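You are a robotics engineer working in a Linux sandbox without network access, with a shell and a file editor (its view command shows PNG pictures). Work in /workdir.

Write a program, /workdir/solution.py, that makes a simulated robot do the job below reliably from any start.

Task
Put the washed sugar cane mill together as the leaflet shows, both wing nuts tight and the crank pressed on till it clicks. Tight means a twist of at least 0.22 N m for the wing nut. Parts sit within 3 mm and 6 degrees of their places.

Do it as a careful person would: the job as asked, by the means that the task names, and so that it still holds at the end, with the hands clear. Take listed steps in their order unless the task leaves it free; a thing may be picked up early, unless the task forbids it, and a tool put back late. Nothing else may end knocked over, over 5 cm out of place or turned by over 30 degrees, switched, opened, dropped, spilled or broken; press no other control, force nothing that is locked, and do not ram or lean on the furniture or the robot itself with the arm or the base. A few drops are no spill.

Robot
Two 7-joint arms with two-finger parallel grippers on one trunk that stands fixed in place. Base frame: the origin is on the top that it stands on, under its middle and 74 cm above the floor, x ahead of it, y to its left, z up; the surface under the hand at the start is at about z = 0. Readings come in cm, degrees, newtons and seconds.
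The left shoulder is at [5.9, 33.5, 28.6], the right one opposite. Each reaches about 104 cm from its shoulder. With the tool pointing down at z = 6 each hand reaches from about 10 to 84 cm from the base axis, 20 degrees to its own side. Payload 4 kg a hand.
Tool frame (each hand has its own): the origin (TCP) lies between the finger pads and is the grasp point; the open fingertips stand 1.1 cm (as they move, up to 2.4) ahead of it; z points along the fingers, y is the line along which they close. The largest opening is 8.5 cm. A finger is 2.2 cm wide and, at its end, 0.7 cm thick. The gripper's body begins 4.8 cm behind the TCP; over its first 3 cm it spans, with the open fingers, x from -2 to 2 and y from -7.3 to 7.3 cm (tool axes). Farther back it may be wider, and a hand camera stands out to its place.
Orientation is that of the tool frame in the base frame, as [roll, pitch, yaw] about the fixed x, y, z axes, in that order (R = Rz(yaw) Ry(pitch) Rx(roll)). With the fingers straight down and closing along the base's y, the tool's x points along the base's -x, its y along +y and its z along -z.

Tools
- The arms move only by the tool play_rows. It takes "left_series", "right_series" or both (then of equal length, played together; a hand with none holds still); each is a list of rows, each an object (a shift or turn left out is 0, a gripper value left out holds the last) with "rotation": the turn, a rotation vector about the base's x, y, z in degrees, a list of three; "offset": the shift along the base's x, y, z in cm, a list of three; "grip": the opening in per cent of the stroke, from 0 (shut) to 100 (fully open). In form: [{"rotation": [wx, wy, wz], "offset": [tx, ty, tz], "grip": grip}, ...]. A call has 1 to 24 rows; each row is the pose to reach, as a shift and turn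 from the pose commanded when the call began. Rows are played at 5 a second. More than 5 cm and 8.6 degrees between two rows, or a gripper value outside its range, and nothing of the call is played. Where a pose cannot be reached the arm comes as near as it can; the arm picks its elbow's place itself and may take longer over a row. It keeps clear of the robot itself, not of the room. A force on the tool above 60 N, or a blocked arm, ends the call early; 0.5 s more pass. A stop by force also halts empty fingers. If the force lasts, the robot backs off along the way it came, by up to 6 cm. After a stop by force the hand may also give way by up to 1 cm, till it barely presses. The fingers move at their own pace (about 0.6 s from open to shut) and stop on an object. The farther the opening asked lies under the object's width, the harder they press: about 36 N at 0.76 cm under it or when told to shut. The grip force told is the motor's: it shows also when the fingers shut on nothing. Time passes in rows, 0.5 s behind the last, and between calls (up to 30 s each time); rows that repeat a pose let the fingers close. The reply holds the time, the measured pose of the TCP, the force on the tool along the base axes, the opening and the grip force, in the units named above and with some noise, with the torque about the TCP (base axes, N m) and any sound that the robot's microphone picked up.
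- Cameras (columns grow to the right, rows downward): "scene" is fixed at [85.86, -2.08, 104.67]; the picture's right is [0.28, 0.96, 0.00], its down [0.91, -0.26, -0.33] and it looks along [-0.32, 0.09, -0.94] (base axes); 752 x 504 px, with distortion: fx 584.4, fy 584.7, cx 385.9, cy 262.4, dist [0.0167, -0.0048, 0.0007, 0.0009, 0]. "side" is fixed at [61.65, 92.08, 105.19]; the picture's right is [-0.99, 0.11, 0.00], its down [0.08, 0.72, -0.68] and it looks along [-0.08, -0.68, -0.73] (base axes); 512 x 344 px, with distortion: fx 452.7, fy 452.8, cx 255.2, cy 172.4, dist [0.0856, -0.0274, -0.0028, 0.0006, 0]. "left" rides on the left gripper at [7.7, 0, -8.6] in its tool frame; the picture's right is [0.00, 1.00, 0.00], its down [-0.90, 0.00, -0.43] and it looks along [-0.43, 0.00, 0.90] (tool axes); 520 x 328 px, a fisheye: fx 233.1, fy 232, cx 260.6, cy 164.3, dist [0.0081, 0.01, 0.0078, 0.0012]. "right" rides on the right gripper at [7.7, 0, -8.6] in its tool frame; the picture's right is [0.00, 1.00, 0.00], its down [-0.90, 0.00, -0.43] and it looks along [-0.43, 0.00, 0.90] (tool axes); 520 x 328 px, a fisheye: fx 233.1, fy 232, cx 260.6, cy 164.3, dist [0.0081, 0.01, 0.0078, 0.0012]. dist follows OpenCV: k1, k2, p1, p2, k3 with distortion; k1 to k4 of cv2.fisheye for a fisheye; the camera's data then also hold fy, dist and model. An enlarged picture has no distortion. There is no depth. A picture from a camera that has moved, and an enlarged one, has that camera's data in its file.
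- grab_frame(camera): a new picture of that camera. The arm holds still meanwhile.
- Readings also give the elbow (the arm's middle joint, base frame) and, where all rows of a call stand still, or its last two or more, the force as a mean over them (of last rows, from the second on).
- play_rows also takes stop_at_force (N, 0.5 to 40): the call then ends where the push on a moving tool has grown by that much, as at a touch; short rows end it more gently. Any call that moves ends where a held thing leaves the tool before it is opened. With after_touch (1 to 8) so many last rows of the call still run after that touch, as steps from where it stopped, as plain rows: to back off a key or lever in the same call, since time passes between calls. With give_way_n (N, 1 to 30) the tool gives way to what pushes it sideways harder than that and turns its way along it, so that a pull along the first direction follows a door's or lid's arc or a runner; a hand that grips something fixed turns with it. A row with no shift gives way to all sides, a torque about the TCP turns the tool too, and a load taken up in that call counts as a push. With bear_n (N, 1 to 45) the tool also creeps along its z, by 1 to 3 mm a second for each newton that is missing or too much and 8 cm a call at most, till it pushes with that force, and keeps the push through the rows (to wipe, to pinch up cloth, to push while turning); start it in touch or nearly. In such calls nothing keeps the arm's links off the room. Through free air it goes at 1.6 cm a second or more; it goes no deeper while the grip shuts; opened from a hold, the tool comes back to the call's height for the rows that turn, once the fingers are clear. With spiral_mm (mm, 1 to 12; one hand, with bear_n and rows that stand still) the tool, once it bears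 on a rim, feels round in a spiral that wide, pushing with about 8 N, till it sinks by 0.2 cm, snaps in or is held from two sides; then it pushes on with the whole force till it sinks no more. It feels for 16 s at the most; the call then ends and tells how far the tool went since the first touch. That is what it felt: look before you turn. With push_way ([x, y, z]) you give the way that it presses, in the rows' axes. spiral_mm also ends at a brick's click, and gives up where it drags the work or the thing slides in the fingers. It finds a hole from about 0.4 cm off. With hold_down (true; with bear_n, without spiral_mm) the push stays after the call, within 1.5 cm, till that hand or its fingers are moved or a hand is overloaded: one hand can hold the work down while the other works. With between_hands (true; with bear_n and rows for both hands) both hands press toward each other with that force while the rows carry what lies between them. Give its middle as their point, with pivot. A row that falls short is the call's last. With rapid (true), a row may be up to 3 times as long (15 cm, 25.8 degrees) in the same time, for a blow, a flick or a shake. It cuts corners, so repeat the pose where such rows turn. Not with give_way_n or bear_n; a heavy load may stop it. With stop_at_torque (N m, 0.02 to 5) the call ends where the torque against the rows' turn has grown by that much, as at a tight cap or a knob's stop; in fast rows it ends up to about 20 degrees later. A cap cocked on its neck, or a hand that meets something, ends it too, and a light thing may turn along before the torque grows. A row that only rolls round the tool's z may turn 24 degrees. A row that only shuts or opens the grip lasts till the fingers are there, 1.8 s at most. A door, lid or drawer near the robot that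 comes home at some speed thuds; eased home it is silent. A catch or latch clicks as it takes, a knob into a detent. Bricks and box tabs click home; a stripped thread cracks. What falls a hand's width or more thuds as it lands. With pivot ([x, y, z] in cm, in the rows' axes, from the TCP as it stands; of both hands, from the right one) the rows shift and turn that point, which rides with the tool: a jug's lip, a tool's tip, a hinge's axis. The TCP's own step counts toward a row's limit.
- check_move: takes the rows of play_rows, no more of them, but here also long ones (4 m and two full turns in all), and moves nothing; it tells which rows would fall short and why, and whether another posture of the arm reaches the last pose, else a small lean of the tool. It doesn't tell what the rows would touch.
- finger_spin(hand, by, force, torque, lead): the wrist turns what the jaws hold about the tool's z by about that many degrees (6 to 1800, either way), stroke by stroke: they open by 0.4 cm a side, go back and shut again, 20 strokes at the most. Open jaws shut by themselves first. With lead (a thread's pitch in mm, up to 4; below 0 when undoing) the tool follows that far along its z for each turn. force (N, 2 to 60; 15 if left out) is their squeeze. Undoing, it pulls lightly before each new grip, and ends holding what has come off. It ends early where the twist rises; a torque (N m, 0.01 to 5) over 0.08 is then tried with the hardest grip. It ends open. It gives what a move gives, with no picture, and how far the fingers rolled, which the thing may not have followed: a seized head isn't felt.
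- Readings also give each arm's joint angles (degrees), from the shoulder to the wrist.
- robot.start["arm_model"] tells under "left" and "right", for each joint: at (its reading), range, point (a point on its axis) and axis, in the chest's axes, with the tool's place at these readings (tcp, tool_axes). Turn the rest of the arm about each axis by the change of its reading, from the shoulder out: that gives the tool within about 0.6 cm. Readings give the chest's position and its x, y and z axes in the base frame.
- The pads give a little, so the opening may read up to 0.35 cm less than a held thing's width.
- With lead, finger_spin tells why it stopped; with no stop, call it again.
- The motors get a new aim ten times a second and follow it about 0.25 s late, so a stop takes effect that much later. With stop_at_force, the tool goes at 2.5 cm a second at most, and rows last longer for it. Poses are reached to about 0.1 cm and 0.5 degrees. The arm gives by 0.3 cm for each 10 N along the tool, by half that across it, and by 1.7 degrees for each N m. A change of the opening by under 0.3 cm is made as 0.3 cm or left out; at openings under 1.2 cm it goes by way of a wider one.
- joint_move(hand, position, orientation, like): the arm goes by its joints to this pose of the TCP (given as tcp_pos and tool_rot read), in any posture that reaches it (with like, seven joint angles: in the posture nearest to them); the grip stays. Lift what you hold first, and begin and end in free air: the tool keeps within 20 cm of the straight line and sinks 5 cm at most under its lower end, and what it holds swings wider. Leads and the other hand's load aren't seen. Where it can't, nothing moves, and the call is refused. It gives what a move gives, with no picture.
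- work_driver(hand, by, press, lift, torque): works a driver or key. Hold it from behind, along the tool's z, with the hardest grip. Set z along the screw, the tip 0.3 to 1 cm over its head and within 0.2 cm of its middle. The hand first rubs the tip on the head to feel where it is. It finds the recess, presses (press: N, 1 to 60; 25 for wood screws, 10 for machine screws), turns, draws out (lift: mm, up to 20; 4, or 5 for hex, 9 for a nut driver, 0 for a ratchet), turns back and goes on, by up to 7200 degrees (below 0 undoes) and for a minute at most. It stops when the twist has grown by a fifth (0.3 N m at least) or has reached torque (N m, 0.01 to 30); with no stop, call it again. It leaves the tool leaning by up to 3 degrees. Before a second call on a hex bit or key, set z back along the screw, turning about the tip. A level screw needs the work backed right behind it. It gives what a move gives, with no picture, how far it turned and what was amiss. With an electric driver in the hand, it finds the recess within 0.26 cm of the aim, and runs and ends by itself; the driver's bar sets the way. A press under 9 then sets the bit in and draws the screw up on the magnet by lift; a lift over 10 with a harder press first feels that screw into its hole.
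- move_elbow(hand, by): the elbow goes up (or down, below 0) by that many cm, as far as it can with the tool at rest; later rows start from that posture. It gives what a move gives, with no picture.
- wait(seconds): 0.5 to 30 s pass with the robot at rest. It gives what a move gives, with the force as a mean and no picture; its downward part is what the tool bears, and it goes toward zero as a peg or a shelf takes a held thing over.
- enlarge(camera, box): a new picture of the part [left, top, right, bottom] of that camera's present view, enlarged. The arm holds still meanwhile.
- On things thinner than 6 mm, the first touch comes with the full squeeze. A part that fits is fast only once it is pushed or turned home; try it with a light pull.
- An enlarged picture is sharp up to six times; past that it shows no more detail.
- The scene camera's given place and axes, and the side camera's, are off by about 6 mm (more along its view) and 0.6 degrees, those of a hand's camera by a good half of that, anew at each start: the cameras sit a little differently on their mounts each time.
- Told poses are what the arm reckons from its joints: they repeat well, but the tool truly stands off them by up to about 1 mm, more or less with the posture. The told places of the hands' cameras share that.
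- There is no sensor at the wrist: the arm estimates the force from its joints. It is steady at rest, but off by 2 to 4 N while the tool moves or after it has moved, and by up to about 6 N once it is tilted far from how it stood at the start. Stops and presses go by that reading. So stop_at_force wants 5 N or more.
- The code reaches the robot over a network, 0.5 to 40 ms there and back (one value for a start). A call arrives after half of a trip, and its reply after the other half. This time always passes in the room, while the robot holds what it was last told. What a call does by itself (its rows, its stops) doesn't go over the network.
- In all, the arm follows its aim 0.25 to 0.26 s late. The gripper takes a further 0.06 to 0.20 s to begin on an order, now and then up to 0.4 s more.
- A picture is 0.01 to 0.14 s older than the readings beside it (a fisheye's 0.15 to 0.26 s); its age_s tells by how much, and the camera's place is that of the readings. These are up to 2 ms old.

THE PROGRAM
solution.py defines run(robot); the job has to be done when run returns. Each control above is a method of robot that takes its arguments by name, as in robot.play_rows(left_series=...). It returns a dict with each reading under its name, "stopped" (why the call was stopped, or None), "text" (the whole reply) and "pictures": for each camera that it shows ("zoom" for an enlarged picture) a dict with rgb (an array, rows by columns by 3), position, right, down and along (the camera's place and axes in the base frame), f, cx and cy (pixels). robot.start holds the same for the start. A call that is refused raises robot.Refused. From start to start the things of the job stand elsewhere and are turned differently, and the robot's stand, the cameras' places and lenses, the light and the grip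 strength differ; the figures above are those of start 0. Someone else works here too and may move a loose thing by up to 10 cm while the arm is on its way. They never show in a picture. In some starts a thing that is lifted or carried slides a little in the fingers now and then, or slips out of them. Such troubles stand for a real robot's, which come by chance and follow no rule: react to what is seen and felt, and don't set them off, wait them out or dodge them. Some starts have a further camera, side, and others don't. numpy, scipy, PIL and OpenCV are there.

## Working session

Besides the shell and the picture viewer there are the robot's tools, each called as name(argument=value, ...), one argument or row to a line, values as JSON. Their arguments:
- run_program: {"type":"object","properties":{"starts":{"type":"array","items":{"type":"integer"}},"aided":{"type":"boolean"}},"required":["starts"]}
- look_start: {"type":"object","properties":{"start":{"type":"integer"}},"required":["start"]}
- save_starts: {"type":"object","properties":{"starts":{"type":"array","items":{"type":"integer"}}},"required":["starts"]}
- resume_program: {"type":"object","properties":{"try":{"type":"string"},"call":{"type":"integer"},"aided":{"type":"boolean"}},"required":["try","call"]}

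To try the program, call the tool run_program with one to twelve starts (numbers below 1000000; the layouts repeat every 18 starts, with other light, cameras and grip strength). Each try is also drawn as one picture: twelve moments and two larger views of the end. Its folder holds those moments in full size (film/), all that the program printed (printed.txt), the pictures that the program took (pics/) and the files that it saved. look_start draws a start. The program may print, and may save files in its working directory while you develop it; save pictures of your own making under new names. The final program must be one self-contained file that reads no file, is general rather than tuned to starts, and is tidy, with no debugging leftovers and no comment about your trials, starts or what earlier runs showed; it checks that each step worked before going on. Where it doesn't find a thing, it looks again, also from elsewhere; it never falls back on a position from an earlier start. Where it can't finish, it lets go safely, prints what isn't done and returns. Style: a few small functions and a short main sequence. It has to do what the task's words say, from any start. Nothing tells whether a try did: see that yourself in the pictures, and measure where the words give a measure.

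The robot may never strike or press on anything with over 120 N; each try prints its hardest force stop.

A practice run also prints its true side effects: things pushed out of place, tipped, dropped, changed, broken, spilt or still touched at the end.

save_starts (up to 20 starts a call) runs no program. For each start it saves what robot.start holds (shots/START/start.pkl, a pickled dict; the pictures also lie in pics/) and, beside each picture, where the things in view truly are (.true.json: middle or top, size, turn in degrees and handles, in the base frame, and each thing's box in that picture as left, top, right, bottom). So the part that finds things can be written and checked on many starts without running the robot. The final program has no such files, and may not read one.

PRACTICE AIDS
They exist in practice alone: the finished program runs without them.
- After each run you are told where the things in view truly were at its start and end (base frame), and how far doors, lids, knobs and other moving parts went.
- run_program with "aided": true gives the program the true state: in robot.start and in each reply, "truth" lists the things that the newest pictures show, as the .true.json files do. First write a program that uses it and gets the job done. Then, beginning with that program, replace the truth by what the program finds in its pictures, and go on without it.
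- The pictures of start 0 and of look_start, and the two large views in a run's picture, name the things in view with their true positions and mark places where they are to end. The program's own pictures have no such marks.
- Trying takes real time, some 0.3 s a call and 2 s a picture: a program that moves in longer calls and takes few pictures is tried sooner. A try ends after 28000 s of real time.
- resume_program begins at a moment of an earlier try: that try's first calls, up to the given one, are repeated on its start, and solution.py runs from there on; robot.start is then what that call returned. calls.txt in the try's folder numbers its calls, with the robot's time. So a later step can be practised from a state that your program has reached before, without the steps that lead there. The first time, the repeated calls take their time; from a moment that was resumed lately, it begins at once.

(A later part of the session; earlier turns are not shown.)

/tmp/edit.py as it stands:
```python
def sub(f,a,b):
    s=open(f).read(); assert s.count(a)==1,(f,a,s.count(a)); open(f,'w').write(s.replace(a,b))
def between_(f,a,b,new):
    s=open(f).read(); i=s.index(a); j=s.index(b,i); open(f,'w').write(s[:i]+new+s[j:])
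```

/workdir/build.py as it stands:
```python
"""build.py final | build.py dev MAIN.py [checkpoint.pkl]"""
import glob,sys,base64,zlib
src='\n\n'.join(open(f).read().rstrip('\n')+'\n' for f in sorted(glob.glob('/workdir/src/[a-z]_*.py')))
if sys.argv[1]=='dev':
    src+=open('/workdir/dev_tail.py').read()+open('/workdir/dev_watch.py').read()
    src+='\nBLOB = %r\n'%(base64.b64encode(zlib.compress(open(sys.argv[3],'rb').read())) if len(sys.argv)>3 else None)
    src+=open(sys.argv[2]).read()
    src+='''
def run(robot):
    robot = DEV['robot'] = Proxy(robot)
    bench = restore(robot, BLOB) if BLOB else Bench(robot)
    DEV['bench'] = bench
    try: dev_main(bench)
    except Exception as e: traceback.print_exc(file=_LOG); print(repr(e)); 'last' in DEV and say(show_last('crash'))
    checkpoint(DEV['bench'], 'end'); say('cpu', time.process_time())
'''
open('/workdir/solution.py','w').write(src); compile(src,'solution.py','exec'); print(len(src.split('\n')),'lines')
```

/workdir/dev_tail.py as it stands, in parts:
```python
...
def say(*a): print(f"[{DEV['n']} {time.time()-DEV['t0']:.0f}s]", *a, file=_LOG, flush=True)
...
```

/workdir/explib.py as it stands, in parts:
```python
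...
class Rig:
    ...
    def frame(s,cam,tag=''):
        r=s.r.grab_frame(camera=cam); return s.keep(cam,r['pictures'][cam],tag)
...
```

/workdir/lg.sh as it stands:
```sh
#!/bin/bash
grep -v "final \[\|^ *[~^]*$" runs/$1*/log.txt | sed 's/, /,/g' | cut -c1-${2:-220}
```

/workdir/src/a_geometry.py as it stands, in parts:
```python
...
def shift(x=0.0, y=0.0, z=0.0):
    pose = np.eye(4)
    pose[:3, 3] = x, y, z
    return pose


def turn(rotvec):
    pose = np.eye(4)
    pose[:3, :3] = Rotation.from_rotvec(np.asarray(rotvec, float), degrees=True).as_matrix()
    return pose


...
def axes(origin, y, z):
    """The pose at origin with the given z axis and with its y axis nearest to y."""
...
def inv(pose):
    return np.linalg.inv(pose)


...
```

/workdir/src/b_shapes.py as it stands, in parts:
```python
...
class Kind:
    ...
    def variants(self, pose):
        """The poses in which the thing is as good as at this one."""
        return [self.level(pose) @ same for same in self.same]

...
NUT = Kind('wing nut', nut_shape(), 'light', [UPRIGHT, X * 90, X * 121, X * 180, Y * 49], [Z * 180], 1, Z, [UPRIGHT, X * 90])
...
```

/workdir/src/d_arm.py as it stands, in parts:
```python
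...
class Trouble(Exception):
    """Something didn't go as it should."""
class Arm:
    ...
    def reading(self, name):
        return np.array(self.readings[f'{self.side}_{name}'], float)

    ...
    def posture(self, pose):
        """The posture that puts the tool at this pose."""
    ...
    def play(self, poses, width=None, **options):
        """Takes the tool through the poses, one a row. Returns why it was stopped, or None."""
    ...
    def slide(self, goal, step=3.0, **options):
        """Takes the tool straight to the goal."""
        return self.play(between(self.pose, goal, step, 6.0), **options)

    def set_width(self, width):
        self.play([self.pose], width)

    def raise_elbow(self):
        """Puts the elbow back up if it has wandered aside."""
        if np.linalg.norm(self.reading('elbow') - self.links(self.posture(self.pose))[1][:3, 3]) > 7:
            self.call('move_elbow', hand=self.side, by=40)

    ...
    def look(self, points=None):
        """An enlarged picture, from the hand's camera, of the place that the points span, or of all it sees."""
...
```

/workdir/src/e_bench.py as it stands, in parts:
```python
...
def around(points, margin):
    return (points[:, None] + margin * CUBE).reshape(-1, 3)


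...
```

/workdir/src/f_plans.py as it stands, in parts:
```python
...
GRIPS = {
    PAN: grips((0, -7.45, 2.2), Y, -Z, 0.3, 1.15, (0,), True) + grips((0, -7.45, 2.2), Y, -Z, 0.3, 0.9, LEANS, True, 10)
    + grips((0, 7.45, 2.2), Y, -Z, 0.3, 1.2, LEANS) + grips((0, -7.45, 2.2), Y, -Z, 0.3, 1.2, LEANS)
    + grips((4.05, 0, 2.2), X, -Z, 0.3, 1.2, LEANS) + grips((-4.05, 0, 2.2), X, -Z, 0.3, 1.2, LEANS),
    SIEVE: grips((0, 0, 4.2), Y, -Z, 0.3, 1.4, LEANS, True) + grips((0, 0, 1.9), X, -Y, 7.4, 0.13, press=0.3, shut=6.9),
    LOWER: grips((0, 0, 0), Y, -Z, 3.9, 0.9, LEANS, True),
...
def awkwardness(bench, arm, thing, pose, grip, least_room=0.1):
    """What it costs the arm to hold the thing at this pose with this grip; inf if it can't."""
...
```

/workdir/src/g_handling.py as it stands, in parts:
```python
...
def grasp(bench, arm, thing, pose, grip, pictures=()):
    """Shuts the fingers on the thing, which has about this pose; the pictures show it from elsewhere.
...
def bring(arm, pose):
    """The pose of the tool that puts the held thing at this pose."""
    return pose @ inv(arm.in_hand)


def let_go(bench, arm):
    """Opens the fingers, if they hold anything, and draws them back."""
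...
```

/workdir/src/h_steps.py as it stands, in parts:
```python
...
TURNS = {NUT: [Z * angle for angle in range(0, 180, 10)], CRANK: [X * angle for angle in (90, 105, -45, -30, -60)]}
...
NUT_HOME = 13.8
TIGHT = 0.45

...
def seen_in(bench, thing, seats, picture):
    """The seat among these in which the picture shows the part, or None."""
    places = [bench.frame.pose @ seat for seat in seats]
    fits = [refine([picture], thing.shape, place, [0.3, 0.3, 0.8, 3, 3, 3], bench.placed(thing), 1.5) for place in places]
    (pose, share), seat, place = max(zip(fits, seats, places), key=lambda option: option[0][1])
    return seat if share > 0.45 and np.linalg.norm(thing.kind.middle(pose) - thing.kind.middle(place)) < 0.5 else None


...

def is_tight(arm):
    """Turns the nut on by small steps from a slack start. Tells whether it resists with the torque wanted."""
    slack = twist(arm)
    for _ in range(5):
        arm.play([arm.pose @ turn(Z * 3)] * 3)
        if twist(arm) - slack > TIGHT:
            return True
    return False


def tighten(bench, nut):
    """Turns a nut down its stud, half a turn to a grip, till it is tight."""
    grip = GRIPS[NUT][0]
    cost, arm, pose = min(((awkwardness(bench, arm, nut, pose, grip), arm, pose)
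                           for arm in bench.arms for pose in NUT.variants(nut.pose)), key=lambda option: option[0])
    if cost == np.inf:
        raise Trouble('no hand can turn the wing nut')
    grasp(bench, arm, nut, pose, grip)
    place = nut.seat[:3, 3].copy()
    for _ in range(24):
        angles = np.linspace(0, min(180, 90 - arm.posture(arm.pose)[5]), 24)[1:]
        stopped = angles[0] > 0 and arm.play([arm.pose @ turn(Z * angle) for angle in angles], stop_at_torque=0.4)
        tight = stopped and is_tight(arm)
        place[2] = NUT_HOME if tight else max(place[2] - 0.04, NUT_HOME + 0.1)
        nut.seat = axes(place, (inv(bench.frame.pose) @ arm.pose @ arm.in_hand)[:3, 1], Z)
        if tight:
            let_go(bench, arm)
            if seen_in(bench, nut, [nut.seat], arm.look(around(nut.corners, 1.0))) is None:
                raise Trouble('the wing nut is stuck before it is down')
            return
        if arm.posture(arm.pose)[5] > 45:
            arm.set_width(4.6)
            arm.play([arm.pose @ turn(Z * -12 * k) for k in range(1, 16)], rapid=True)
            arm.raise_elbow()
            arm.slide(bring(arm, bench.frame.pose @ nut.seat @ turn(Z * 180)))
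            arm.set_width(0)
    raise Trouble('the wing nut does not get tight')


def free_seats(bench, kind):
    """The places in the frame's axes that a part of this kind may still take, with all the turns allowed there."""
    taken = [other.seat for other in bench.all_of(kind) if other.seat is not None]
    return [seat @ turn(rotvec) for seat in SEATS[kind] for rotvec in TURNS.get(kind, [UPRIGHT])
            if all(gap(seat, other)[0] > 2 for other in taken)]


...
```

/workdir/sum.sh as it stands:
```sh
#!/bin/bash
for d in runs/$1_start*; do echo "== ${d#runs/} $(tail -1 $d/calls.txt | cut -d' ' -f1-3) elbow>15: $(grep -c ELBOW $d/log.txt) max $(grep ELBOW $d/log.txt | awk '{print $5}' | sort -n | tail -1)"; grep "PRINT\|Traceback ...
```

```bash
cd /workdir; cat > /tmp/e1.py <<'E'
exec(open('/tmp/edit.py').read())
f='/workdir/src/h_steps.py'
sub(f,'TIGHT = 0.45','TIGHT = 0.33')
between_(f,'def is_tight(arm):','def free_seats','''def is_tight(arm):
    """Turns the nut on by small steps till it resists, then opens the fingers to feel what twist they have borne."""
    start, width = twist(arm), arm.width
    for _ in range(6):
        arm.play([arm.pose @ turn(Z * 3)] * 3)
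        if twist(arm) - start > TIGHT + 0.12 or arm.width > width + 0.1:
            break
    loaded = twist(arm)
    arm.play([arm.pose] * 4, 2.0)
    return loaded - twist(arm) > TIGHT


def tighten(bench, nut):
    """Turns a nut down its stud, half a turn to a grip, till it is tight."""
    grip = GRIPS[NUT][0]
    cost, arm, pose = min(((awkwardness(bench, arm, nut, shift(z=0.6) @ pose, grip), arm, pose)
                           for arm in bench.arms for pose in NUT.variants(nut.pose)), key=lambda option: option[0])
    if cost == np.inf:
        raise Trouble('no hand can turn the wing nut')
    grasp(bench, arm, nut, pose, grip)
    place = nut.seat[:3, 3].copy()
    for _ in range(30):
        angles = np.linspace(0, min(180, 90 - arm.posture(arm.pose)[5]), 24)[1:]
        stopped = angles[0] > 0 and arm.play([arm.pose @ turn(Z * angle) for angle in angles], stop_at_torque=0.4)
        tight = stopped and is_tight(arm)
        place[2] = NUT_HOME if tight else max(place[2] - 0.04, NUT_HOME + 0.1)
        nut.seat = axes(place, (inv(bench.frame.pose) @ arm.pose @ arm.in_hand)[:3, 1], Z)
        if tight:
            let_go(bench, arm)
            seats = [nut.seat @ turn(rotvec) for rotvec in TURNS[NUT]]
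            if seen_in(bench, nut, seats, arm.look(around(nut.corners, 1.0))) is None:
                raise Trouble('the wing nut is stuck before it is down')
            return
        if arm.posture(arm.pose)[5] > 45:
            arm.set_width(4.6)
            arm.play([arm.pose @ turn(Z * -12 * k) for k in range(1, 16)], rapid=True)
            arm.raise_elbow()
            arm.slide(bring(arm, bench.frame.pose @ nut.seat @ turn(Z * 180)))
        arm.set_width(0)
    raise Trouble('the wing nut does not get tight')


''')
E
python3 /tmp/e1.py; cat >> dev_watch.py <<'E'
_twist = twist
def twist(arm):
    r = _twist(arm); say('      twist', round(float(r), 2), 'w', arm.width, 'grip', arm.reading('gripper_force')); return r
E
python3 build.py dev m_all.py; cat m_all.py
```

```text
2116 lines
_run = run
def dev_main(bench):
    if not BLOB:
        init = Bench.__init__
        def keep(self, robot): init(self, robot); DEV['bench'] = self
        Bench.__init__ = keep
        return _run(bench.robot)
    for kind in SEATS:
        for thing in bench.all_of(kind):
            if thing.seat is None: attempt(bench, 5, fit_part, thing)
            if kind is NUT and thing.seat[2, 3] > NUT_HOME + 0.01: attempt(bench, 2, tighten, thing)
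    for arm in bench.arms:
        attempt(bench, 2, park, arm)
    say('ALL DONE')
```

run_program(
  starts=[121,128,125,133,134,135],
  aided=true,
)

```text
start 121: the program ran to its end; ended at 1286 s after 808 calls; force stops 0; side effects: none; picture: runs/052_start121/film.png
truly, at the start (base frame, cm): blue mill frame middle [46.5, -3.4, 7.6], turned 110.0 degrees; juice pan middle [79.0, -22.4, 1.9], turned -22.0 degrees; sieve plate middle [66.6, -11.4, 2.9], turned 136.0 degrees; grooved lower roller middle [26.0, 17.1, 2.8], turned -144.0 degrees; fluted drive roller middle [19.2, 13.7, 2.8], turned -143.0 degrees; brass bearing block middle [69.2, -17.8, 2.4], turned 162.0 degrees; brass bearing block middle [63.0, -15.4, 2.4], turned 42.0 degrees; blue top plate middle [54.3, -23.4, 1.6], turned 72.0 degrees; wing nut middle [23.9, 27.4, 1.6], turned -138.0 degrees; wing nut middle [21.3, 36.2, 0.8], turned 116.0 degrees; mill crank middle [37.2, 21.5, 2.1], turned -143.0 degrees; cane mill leaflet middle [23.4, -24.4, 13.3], turned 138.0 degrees; long dark parts board middle [28.2, 20.0, 0.8], turned 127.0 degrees; wide dark parts board middle [65.4, -20.6, 0.9], turned 136.0 degrees
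truly, at the end (base frame, cm): blue mill frame middle [46.5, -3.4, 7.6], turned 110.0 degrees; juice pan middle [46.7, -3.4, 2.5], turned 110.0 degrees; sieve plate middle [50.0, -2.1, 3.9], turned -70.0 degrees; grooved lower roller middle [43.0, -4.7, 6.4], turned -160.0 degrees; fluted drive roller middle [42.5, -3.5, 10.6], turned 20.0 degrees; brass bearing block middle [44.7, -9.6, 8.5], turned 110.0 degrees; brass bearing block middle [41.2, 0.3, 8.5], turned 110.0 degrees; blue top plate middle [43.0, -4.7, 12.6], turned 110.0 degrees; wing nut middle [43.0, 0.8, 14.9], turned 99.0 degrees; wing nut middle [42.9, -10.2, 14.9], turned -97.0 degrees; mill crank middle [39.3, 6.4, 6.8], turned 19.0 degrees

start 128: the program ran to its end; ended at 1347 s after 874 calls; force stops 0; side effects: none; picture: runs/052_start128/film.png
truly, at the start (base frame, cm): blue mill frame middle [46.6, -2.5, 7.6], turned 128.0 degrees; juice pan middle [73.1, -34.9, 1.8], turned -59.0 degrees; sieve plate middle [67.2, -13.4, 2.9], turned 135.0 degrees; grooved lower roller middle [24.7, 17.3, 2.8], turned -135.0 degrees; fluted drive roller middle [18.5, 12.9, 2.8], turned -134.0 degrees; brass bearing block middle [71.3, -21.6, 2.4], turned 9.0 degrees; brass bearing block middle [56.8, -9.1, 1.6], turned -159.0 degrees; blue top plate middle [59.2, -28.5, 2.0], turned 91.0 degrees; wing nut middle [25.7, 29.9, 1.6], turned -60.0 degrees; wing nut middle [23.7, 37.7, 0.8], turned 111.0 degrees; mill crank middle [35.1, 23.3, 2.1], turned -134.0 degrees; long dark parts board middle [26.4, 20.5, 0.8], turned 136.0 degrees
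truly, at the end (base frame, cm): blue mill frame middle [46.6, -2.7, 7.6], turned 129.0 degrees; juice pan middle [46.9, -2.6, 2.5], turned 129.0 degrees; sieve plate middle [49.5, -0.2, 4.7], turned 129.0 degrees; grooved lower roller middle [43.7, -4.9, 6.4], turned 39.0 degrees; fluted drive roller middle [42.9, -4.0, 10.6], turned 39.0 degrees; brass bearing block middle [40.5, -1.0, 8.5], turned -51.0 degrees; brass bearing block middle [47.1, -9.1, 8.5], turned 129.0 degrees; blue top plate middle [43.8, -5.1, 12.6], turned -51.0 degrees; wing nut middle [41.9, 0.2, 14.9], turned -74.0 degrees; wing nut middle [45.6, -10.3, 14.9], turned -77.0 degrees; mill crank middle [36.6, 4.2, 6.8], turned 39.0 degrees

start 125: the program ran to its end; ended at 1829 s after 929 calls; force stops 0; side effects: none; picture: runs/052_start125/film.png
truly, at the start (base frame, cm): blue mill frame middle [49.1, -1.3, 7.6], turned 126.0 degrees; juice pan middle [77.4, -31.1, 1.8], turned 146.0 degrees; sieve plate middle [67.2, -13.4, 2.9], turned 135.0 degrees; grooved lower roller middle [26.0, 15.6, 2.8], turned -127.0 degrees; fluted drive roller middle [20.4, 10.4, 2.8], turned -126.0 degrees; brass bearing block middle [68.7, -27.4, 2.4], turned -155.0 degrees; brass bearing block middle [52.0, -13.2, 0.9], turned 175.0 degrees; blue top plate middle [55.2, -25.7, 1.6], turned -103.0 degrees; wing nut middle [24.9, 25.4, 1.6], turned 86.0 degrees; wing nut middle [30.5, 31.5, 1.6], turned 7.0 degrees; mill crank middle [35.4, 23.1, 2.1], turned -126.0 degrees; cane mill leaflet middle [27.7, -27.7, 13.3], turned 143.0 degrees; long dark parts board middle [27.3, 19.0, 0.8], turned 144.0 degrees
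truly, at the end (base frame, cm): blue mill frame middle [49.1, -1.3, 7.6], turned 126.0 degrees; juice pan middle [49.4, -1.1, 2.5], turned 126.0 degrees; sieve plate middle [52.2, 0.9, 3.9], turned -54.0 degrees; grooved lower roller middle [46.1, -3.5, 6.4], turned -144.0 degrees; fluted drive roller middle [45.2, -2.4, 10.6], turned -144.0 degrees; brass bearing block middle [43.0, 0.8, 8.5], turned -54.0 degrees; brass bearing block middle [49.1, -7.7, 8.5], turned -54.0 degrees; blue top plate middle [46.0, -3.5, 12.6], turned -54.0 degrees; wing nut middle [24.9, 25.2, 1.5], turned 86.0 degrees; wing nut middle [50.2, -20.3, 1.4], turned -24.0 degrees; mill crank middle [35.4, 23.1, 2.1], turned -126.0 degrees
truly, parts that move: brown carton left bottom flap turns from 90 (shut) to 0 (open) degrees: 0 at the start, 0 to 0 on the way, 0 at the end; brown carton left wall turns from 90 (shut) to 0 (open) degrees: 2 at the start, 2 to 2 on the way, 2 at the end; brown carton left top flap turns from 90 (shut) to 0 (open) degrees: 0 at the start, 0 to 0 on the way, 0 at the end

start 133: the program ran to its end; ended at 1131 s after 729 calls; force stops 0; side effects: none; picture: runs/052_start133/film.png
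truly, at the start (base frame, cm): blue mill frame middle [51.3, -4.7, 7.6], turned 73.0 degrees; juice pan middle [51.0, -47.6, 1.7], turned -5.0 degrees; sieve plate middle [59.3, -27.2, 2.9], turned 90.0 degrees; grooved lower roller middle [48.4, 24.1, 2.8], turned -178.0 degrees; fluted drive roller middle [40.9, 25.1, 2.8], turned -177.0 degrees; brass bearing block middle [54.5, -33.7, 2.4], turned -123.0 degrees; brass bearing block middle [54.9, -21.2, 2.4], turned 27.0 degrees; blue top plate middle [44.3, -27.1, 2.0], turned 90.0 degrees; wing nut middle [60.9, 30.4, 1.6], turned 84.0 degrees; wing nut middle [59.5, 41.0, 0.8], turned -48.0 degrees; mill crank middle [60.1, 21.5, 2.1], turned -177.0 degrees; long dark parts board middle [51.9, 25.2, 0.8], turned 93.0 degrees; cane mill leaflet middle [21.6, -6.7, 13.3], turned 93.0 degrees; wide dark parts board middle [51.8, -32.7, 0.9], turned 90.0 degrees
truly, at the end (base frame, cm): blue mill frame middle [51.2, -4.7, 7.6], turned 73.0 degrees; juice pan middle [51.4, -4.8, 2.5], turned 73.0 degrees; sieve plate middle [54.8, -5.9, 3.9], turned 73.0 degrees; grooved lower roller middle [47.6, -3.7, 6.4], turned 163.0 degrees; fluted drive roller middle [48.0, -2.4, 10.6], turned -17.0 degrees; brass bearing block middle [46.1, -8.6, 8.5], turned -107.0 degrees; brass bearing block middle [49.1, 1.3, 8.5], turned 73.0 degrees; blue top plate middle [47.7, -3.6, 12.6], turned 73.0 degrees; wing nut middle [50.9, 0.8, 14.9], turned -77.0 degrees; wing nut middle [44.3, -8.1, 14.9], turned -78.0 degrees; mill crank middle [51.3, 7.5, 6.8], turned -17.0 degrees

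start 134: the program ran to its end; ended at 1426 s after 915 calls; force stops 0; side effects: none; picture: runs/052_start134/film.png
truly, at the start (base frame, cm): blue mill frame middle [46.7, 9.7, 7.6], turned 97.0 degrees; juice pan middle [44.1, -35.1, 1.7], turned 147.0 degrees; sieve plate middle [53.2, -12.8, 2.9], turned 96.0 degrees; grooved lower roller middle [42.6, 42.4, 2.8], turned 174.0 degrees; fluted drive roller middle [35.2, 44.1, 2.8], turned 175.0 degrees; brass bearing block middle [46.4, -19.4, 2.4], turned 18.0 degrees; brass bearing block middle [46.7, -3.5, 1.6], turned 118.0 degrees; blue top plate middle [38.3, -14.3, 2.0], turned 96.0 degrees; wing nut middle [48.5, 49.3, 1.5], turned -55.0 degrees; wing nut middle [55.5, 53.9, 1.5], turned -34.0 degrees; mill crank middle [54.1, 38.7, 2.1], turned 178.0 degrees; long dark parts board middle [46.2, 43.2, 0.8], turned 88.0 degrees; cane mill leaflet middle [15.7, -0.9, 13.3], turned 90.0 degrees; wide dark parts board middle [46.3, -19.0, 0.9], turned 96.0 degrees
truly, at the end (base frame, cm): blue mill frame middle [46.7, 9.7, 7.6], turned 97.0 degrees; juice pan middle [47.0, 9.7, 2.5], turned 97.0 degrees; sieve plate middle [50.4, 10.2, 3.9], turned 97.0 degrees; grooved lower roller middle [43.0, 9.2, 6.4], turned -173.0 degrees; fluted drive roller middle [42.9, 10.5, 10.6], turned 7.0 degrees; brass bearing block middle [42.4, 14.4, 8.5], turned -83.0 degrees; brass bearing block middle [43.6, 4.1, 8.5], turned 97.0 degrees; blue top plate middle [43.0, 9.3, 12.6], turned 97.0 degrees; wing nut middle [44.3, 14.6, 14.9], turned 123.0 degrees; wing nut middle [41.7, 3.9, 14.9], turned 109.0 degrees; mill crank middle [41.9, 20.9, 6.8], turned 6.0 degrees

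start 135: the program ran to its end; ended at 1255 s after 776 calls; force stops 0; side effects: none; picture: runs/052_start135/film.png
truly, at the start (base frame, cm): blue mill frame middle [45.4, -4.1, 7.6], turned 140.0 degrees; juice pan middle [73.1, -33.7, 1.9], turned 169.0 degrees; sieve plate middle [69.0, -14.1, 2.9], turned 135.0 degrees; grooved lower roller middle [26.2, 15.8, 2.8], turned -121.0 degrees; fluted drive roller middle [21.4, 9.8, 2.8], turned -120.0 degrees; brass bearing block middle [66.6, -21.5, 2.4], turned 135.0 degrees; brass bearing block middle [53.9, -12.3, 1.6], turned -48.0 degrees; blue top plate middle [54.7, -26.1, 2.0], turned -41.0 degrees; wing nut middle [24.2, 26.9, 1.6], turned -99.0 degrees; wing nut middle [28.1, 30.9, 1.6], turned 122.0 degrees; mill crank middle [34.4, 24.5, 2.1], turned -118.0 degrees; cane mill leaflet middle [23.6, -24.8, 13.3], turned 134.0 degrees; long dark parts board middle [26.9, 19.4, 0.8], turned 152.0 degrees; wide dark parts board middle [67.7, -23.3, 0.9], turned 135.0 degrees
truly, at the end (base frame, cm): blue mill frame middle [45.4, -4.2, 7.6], turned 140.0 degrees; juice pan middle [45.6, -3.9, 2.5], turned 140.0 degrees; sieve plate middle [47.8, -1.2, 3.9], turned 140.0 degrees; grooved lower roller middle [42.9, -7.0, 6.4], turned 49.0 degrees; fluted drive roller middle [42.0, -6.1, 10.6], turned 50.0 degrees; brass bearing block middle [46.9, -10.4, 8.5], turned 139.0 degrees; brass bearing block middle [39.1, -3.7, 8.5], turned 139.0 degrees; blue top plate middle [43.1, -7.1, 12.6], turned -40.0 degrees; wing nut middle [45.7, -11.8, 14.9], turned 165.0 degrees; wing nut middle [40.2, -2.2, 14.9], turned 173.0 degrees; mill crank middle [34.3, 0.8, 6.8], turned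 49.0 degrees
truly, parts that move: brown carton left bottom flap turns from 90 (shut) to 0 (open) degrees: 0 at the start, 0 to 0 on the way, 0 at the end; brown carton left wall turns from 90 (shut) to 0 (open) degrees: 2 at the start, 2 to 2 on the way, 2 at the end; brown carton left top flap turns from 90 (shut) to 0 (open) degrees: 0 at the start, 0 to 0 on the way, 0 at the end
```

```bash
cd /workdir; ./sum.sh 052 200 14; ./lg.sh 052_start128 220 | grep -a -n -E "calibrated|shares|sieve" | head -30; grep -a -h -E "twist|\] tight|\] stopped" runs/052*/log.txt | cut -c1-170 | head -60
```

```text
== 052_start121 808 1285.7 s elbow>15: 0 max 
[717] fit_part: the crank is not between the fingers
[802] The mill is put together: both wing nuts are tight and the crank has clicked on.
== 052_start125 929 1828.5 s elbow>15: 2 max 17.9
[130] fit_part: the sieve has left the fingers
[168] fit_part: the sieve does not go in
[259] fit_part: the bearing block has moved
[393] NOT SITTING drive roller
[400] on mill drive roller True True err [-0.02,0.01,-0.0] yaw 126.0/-144.0 tilt 0.1/90 (call 400)
[481] fit_part: the wing nut has left the fingers
[515] fit_part: the wing nut has left the fingers
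[596] fit_part: no hand has a grip for the wing nut
[606] fit_part: no hand has a grip for the wing nut
[616] fit_part: no hand has a grip for the wing nut
[626] fit_part: no hand has a grip for the wing nut
[636] fit_part: no hand has a grip for the wing nut
[646] fit_part: no hand has a grip for the wing nut
[717] fit_part: no hand has a grip for the wing nut
== 052_start128 874 1347.0 s elbow>15: 0 max 
[142] fit_part: the sieve has left the fingers
[158] fit_part: the sieve has left the fingers
[250] fit_part: the bearing block has moved
[268] fit_part: the bearing block has left the fingers
[307] NOT SITTING bearing block
[312] on mill bearing block True True err [-0.02,-0.03,-0.04] yaw 129.0/-52.0 tilt 0.1/1 (call 312)
[358] NOT SITTING bearing block
[363] on mill bearing block True True err [0.14,0.03,-0.05] yaw 129.2/128.0 tilt 0.1/0 (call 363)
[662] fit_part: the wing nut has left the fingers
[817] fit_part: the crank has left the fingers
[869] The mill is put together: both wing nuts are tight and the crank has clicked on.
== 052_start133 729 1131.2 s elbow>15: 2 max 17.0
[293] fit_part: the drive roller has moved
[724] The mill is put together: both wing nuts are tight and the crank has clicked on.
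== 052_start134 915 1426.4 s elbow>15: 3 max 16.9
[217] NOT SITTING bearing block
[224] on mill bearing block True True err [0.1,-0.04,-0.03] yaw 96.6/97.0 tilt 0.1/1 (call 224)
[245] fit_part: the bearing block has left the fingers
[273] fit_part: the bearing block has left the fingers
[436] fit_part: something is in the way
[483] fit_part: the wing nut has left the fingers
[910] The mill is put together: both wing nuts are tight and the crank has clicked on.
== 052_start135 776 1254.5 s elbow>15: 0 max 
[195] fit_part: the bearing block has left the fingers
[770] The mill is put together: both wing nuts are tight and the crank has clicked on.
7:[41 41s] calibrated right [-0.04,-0.15,-0.44,-0.1,0.0,-0.3] err [0.02,-0.01,0.16] yaw 128.8/128.0 tilt 0.0/0 (call 41)
8:[41 41s]    shares [0.88,0.89,0.9,0.86]
11:[64 68s] calibrated left [-0.17,-0.25,0.42,-0.1,-0.1,0.1] err [0.07,-0.05,0.16] yaw 128.3/128.0 tilt 0.0/0 (call 64)
12:[64 69s]    shares [0.82,0.73,0.86,0.85]
37:[77 198s] sightings sieve [(2.49,0.8),(1.38,0.51),(1.05,0.37),(0.96,0.37),(0.62,0.2),(0.61,0.32)] err [0.19,-0.24,0.0] yaw 134.7/135.0 tilt 0.0/0 (call 77)
38:[77 198s] merit sieve 2.49
62:[128 260s] sightings sieve [(2.65,0.85),(1.57,0.47),(0.74,0.25),(0.7,0.24)] err [-0.19,0.21,-0.0] yaw 135.8/135.0 tilt 0.0/0 (call 128)
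63:[128 260s] plan sieve right grip 0 final True pick [18.0,58.0,57.0,0.0,64.0,62.0] put [37.0,46.0,83.0,-0.0,51.0,88.0] [49.55,-0.2,1.82]
65:[135 265s]    <genexpr> ['sieve'] moved [-0.02,-0.06,0.01,-0.0,0.0,-0.5] share 0.52 fig 21 err [-0.21,0.15,0.0] yaw 135.3/135.0 tilt 0.0/0 (call 135)
66:[135 265s]    <genexpr> ['sieve'] moved [-0.02,-0.06,0.01,-0.0,0.0,-0.5] share 0.52 fig 22 err [-0.21,0.15,0.0] yaw 135.3/135.0 tilt 0.0/0 (call 135)
67:[135 265s]    grasp ['sieve'] moved [-0.01,-0.01,-0.0,-0.0,0.0,0.2] share 0.84 fig 23 err [-0.22,0.14,0.0] yaw 135.5/135.0 tilt 0.0/0 (call 135)
69:[140 268s]    held sieve moved [0.1,0.0,-0.0] [0.07,0.01,0.0] fig 24 toolerr [-0.21,0.07,0.02] bias 0.01 err [-0.25,0.15,-0.02] yaw -44.5/135.0 tilt 0.1/0 (call 140)
70:[141 269s] taken sieve width 0.26 force 36.6 [-1.0,0.9,-0.6] in hand [0.07,0.01,0.0,0.1,0.0,-0.0]
72:[142 270s] PRINT fit_part: the sieve has left the fingers
73:[147 273s] sightings sieve [(2.61,0.86),(1.69,0.6),(1.22,0.42),(0.83,0.33),(0.61,0.24),(0.56,0.27)] err [-0.16,0.35,-0.7] yaw -47.3/132.0 tilt 0.0/12 (call 147)
74:[147 274s] plan sieve right grip 0 final True pick [25.0,55.0,67.0,0.0,58.0,72.0] put [37.0,46.0,83.0,-0.0,51.0,88.0] [49.55,-0.2,1.82]
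75:[152 277s]    <genexpr> ['sieve'] moved [0.0,-0.0,-0.0,-0.0,-0.0,-0.0] share 0.21 fig 26 err [-0.16,0.35,-0.7] yaw -47.3/132.0 tilt 0.0/12 (call 152)
76:[152 277s]    <genexpr> ['sieve'] moved [0.0,-0.0,-0.0,-0.0,-0.0,-0.0] share 0.21 fig 27 err [-0.16,0.35,-0.7] yaw -47.3/132.0 tilt 0.0/12 (call 152)
77:[152 277s]    grasp ['sieve'] moved [-0.15,-0.08,-0.0,-0.0,0.0,0.3] share 0.63 fig 28 err [-0.31,0.27,-0.7] yaw -47.0/132.0 tilt 0.0/12 (call 152)
79:[157 280s]    held sieve moved [-0.0,0.0,0.0] [0.04,-0.01,-0.0] fig 29 toolerr [-0.43,0.01,0.69] bias 0.0 err [-0.33,0.34,-0.69] yaw -46.9/133.0 tilt 0.1/12 (call 157)
81:[158 281s] PRINT fit_part: the sieve has left the fingers
82:[163 284s] sightings sieve [(2.65,0.8),(2.04,0.68),(1.88,0.59),(1.31,0.39),(0.86,0.32),(0.63,0.3)] err [-0.29,0.36,-0.7] yaw -46.7/133.0 tilt 0.0/12 (call 163)
83:[163 285s] plan sieve right grip 0 final True pick [25.0,55.0,68.0,0.0,58.0,72.0] put [37.0,46.0,83.0,-0.0,51.0,88.0] [49.55,-0.2,1.82]
84:[168 288s]    <genexpr> ['sieve'] moved [0.15,-0.13,0.0,0.0,-0.0,0.5] share 0.75 fig 31 err [-0.14,0.22,-0.7] yaw -46.2/133.0 tilt 0.0/12 (call 168)
85:[168 289s]    <genexpr> ['sieve'] moved [0.15,-0.13,0.0,0.0,-0.0,0.5] share 0.75 fig 32 err [-0.14,0.22,-0.7] yaw -46.2/133.0 tilt 0.0/12 (call 168)
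86:[168 289s]    grasp ['sieve'] moved [0.01,0.01,-0.0,0.0,-0.0,-0.0] share 0.73 fig 33 err [-0.13,0.23,-0.7] yaw -46.2/133.0 tilt 0.0/12 (call 168)
88:[173 292s]    held sieve moved [-0.0,0.0,0.0] [0.13,-0.01,-0.0] fig 34 toolerr [-0.23,-0.04,0.66] bias 0.06 err [-0.13,0.28,-0.65] yaw -46.1/133.0 tilt 0.1/12 (call 170)
89:[174 292s] taken sieve width 0.26 force 36.9 [-1.2,0.5,-1.0] in hand [0.13,-0.01,-0.0,-0.0,0.0,0.0]
91:[178 296s]    held sieve moved [0.1,0.0,0.0] [0.0,0.01,0.0] fig 36 toolerr [-0.11,-0.02,0.61] bias 0.06 err [-0.06,0.1,-0.61] yaw -51.2/129.0 tilt 0.2/12 (call 178)
93:[181 299s]    held sieve moved [0.0,0.0,-0.0] [0.0,-0.0,0.0] fig 38 toolerr [-0.23,-0.01,0.68] bias 0.06 err [-0.04,0.18,-0.58] yaw -51.0/129.0 tilt 0.1/12 (call 179)
[509 708s] stopped [5.18, 1.82, 13.84, 0.2, 0.9, 170.2] F [-0.6, -1.1, 0.6] T [0.34, -0.18, -0.49] w 0.4 roll 39.0 elbow 6.7 798.4
[509 708s]       twist -0.49 w 0.4 grip 29.8
[510 709s]       twist 0.12 w 0.45 grip 29.6
[510 709s]       twist 0.12 w 0.45 grip 29.6
[511 710s]       twist -0.29 w 2.0 grip 0.0
[511 710s] tight True [5.16, 1.82, 13.86, 0.1, 0.9, 167.7] F [-1.3, 0.4, -0.5] T [0.11, -0.24, -0.29] w 2.0 roll 41.0 elbow 6.8 801.0
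[690 946s] stopped [-5.19, 5.66, 13.91, 0.1, -0.4, 178.3] F [0.1, 0.0, 1.6] T [0.48, -0.06, -0.25] w 0.4 roll 23.0 elbow 3.1 1108.7
[690 946s]       twist -0.25 w 0.4 grip 29.6
[691 948s]       twist 0.11 w 0.45 grip 29.5
[692 949s]       twist 0.21 w 0.45 grip 29.9
[692 949s]       twist 0.21 w 0.45 grip 29.9
[693 950s]       twist -0.12 w 2.0 grip 0.1
[693 950s] tight False [-5.2, 5.65, 13.9, 0.1, -0.3, 172.5] F [0.5, 0.6, 1.6] T [0.21, 0.13, -0.12] w 2.0 roll 29.0 elbow 3.5 1112.6
[695 956s] stopped [-5.18, 5.64, 13.9, 0.1, -0.3, 151.8] F [-0.1, 1.0, 0.5] T [-0.04, -0.03, 0.48] w 0.47 roll 50.0 elbow 4.9 1117.8
[695 956s]       twist 0.48 w 0.47 grip 30.0
[696 957s]       twist 0.44 w 0.6 grip 30.8
[696 957s]       twist 0.44 w 0.6 grip 30.8
[697 957s]       twist -0.16 w 2.0 grip 0.1
[697 957s] tight True [-5.18, 5.64, 13.89, 0.0, -0.3, 147.7] F [0.3, 0.9, 1.0] T [0.13, 0.04, -0.16] w 2.0 roll 54.0 elbow 5.2 1120.4
[389 558s]     play_rows the left tool went since the first touch: [-0.05, 0.07, -3.78] stopped in row 3 (left hand): it sank and bears again, or is held from two sides; 
[303 431s]     play_rows the right tool went since the first touch: [-0.26, -0.18, -1.37] stopped in row 3 (right hand): it sank and bears again, or is held from two side
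[603 739s] stopped [5.2, 1.87, 13.85, -0.3, -0.3, 160.3] F [-0.4, 0.9, -0.9] T [-0.28, -0.06, -0.13] w 0.4 roll 29.0 elbow 5.4 891.0
[603 739s]       twist -0.13 w 0.4 grip 38.2
[604 741s]       twist 0.23 w 0.4 grip 38.9
[605 742s]       twist 0.45 w 0.43 grip 38.1
[605 742s]       twist 0.45 w 0.43 grip 38.1
[606 743s]       twist -0.04 w 2.01 grip 0.1
[606 743s] tight True [5.19, 1.88, 13.75, -0.5, -0.2, 155.1] F [0.2, 0.8, -1.0] T [0.03, 0.18, -0.04] w 2.01 roll 34.0 elbow 5.8 895.5
[789 999s] stopped [-5.26, 5.69, 13.89, -0.0, -0.3, 164.7] F [-0.5, -1.2, -1.5] T [0.17, 0.18, -0.27] w 0.4 roll 20.0 elbow 0.9 1216.5
[789 999s]       twist -0.27 w 0.4 grip 38.0
[790 1001s]       twist -0.09 w 0.4 grip 38.7
[791 1002s]       twist 0.12 w 0.4 grip 38.7
[792 1004s]       twist -0.11 w 0.4 grip 38.6
[793 1005s]       twist 0.18 w 0.4 grip 38.4
[793 1005s]       twist 0.18 w 0.4 grip 38.4
[794 1006s]       twist -0.26 w 2.01 grip 0.1
[794 1006s] tight True [-5.25, 5.69, 13.88, 0.0, -0.2, 152.9] F [0.4, -1.8, 0.2] T [0.33, 0.19, -0.26] w 2.01 roll 31.0 elbow 1.6 1222.5
[508 693s] stopped [-5.25, 5.67, 13.92, 0.1, 0.7, -147.3] F [-0.9, 2.1, -0.4] T [-0.27, -0.08, -0.27] w 0.41 roll 28.0 elbow 4.7 777.5
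[508 693s]       twist -0.27 w 0.41 grip 25.7
[509 694s]       twist 0.11 w 0.43 grip 25.2
[510 695s]       twist 0.2 w 0.43 grip 25.7
[510 695s]       twist 0.2 w 0.43 grip 25.7
[511 696s]       twist -0.13 w 1.99 grip 0.0
[511 696s] tight True [-5.23, 5.67, 13.9, 0.1, 0.7, -152.9] F [-0.7, 0.4, -1.3] T [-0.13, -0.13, -0.13] w 1.99 roll 34.0 elbow 5.0 781.2
[663 893s] stopped [5.19, 1.77, 13.92, -0.2, -0.6, -119.5] F [0.6, -1.9, -0.1] T [-0.05, -0.16, -0.3] w 0.41 roll 11.0 elbow 1.3 1042.1
[663 893s]       twist -0.3 w 0.41 grip 25.9
[664 894s]       twist -0.07 w 0.41 grip 25.3
[665 895s]       twist -0.05 w 0.41 grip 25.3
[666 896s]       twist 0.0 w 0.41 grip 25.7
[667 898s]       twist -0.03 w 0.43 grip 25.7
[668 899s]       twist 0.08 w 0.43 grip 25.8
[669 900s]       twist 0.05 w 0.43 grip 25.7
[669 900s]       twist 0.05 w 0.43 grip 25.7
[670 901s]       twist -0.25 w 1.99 grip 0.0
[670 901s] tight False [5.18, 1.78, 13.92, -0.3, -0.4, -137.6] F [0.5, 0.2, 0.4] T [-0.11, 0.04, -0.25] w 1.99 roll 29.0 elbow 2.6 1050.3
[672 904s] stopped [5.19, 1.76, 13.91, -0.2, -0.8, -146.9] F [1.3, -2.0, -2.1] T [-0.12, 0.13, 0.1] w 0.43 roll 38.0 elbow 3.2 1053.8
[672 904s]       twist 0.1 w 0.43 grip 26.1
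[673 905s]       twist 0.37 w 0.48 grip 26.4
[674 906s]       twist 0.39 w 0.53 grip 26.8
[675 907s]       twist 0.44 w 0.6 grip 27.3
```

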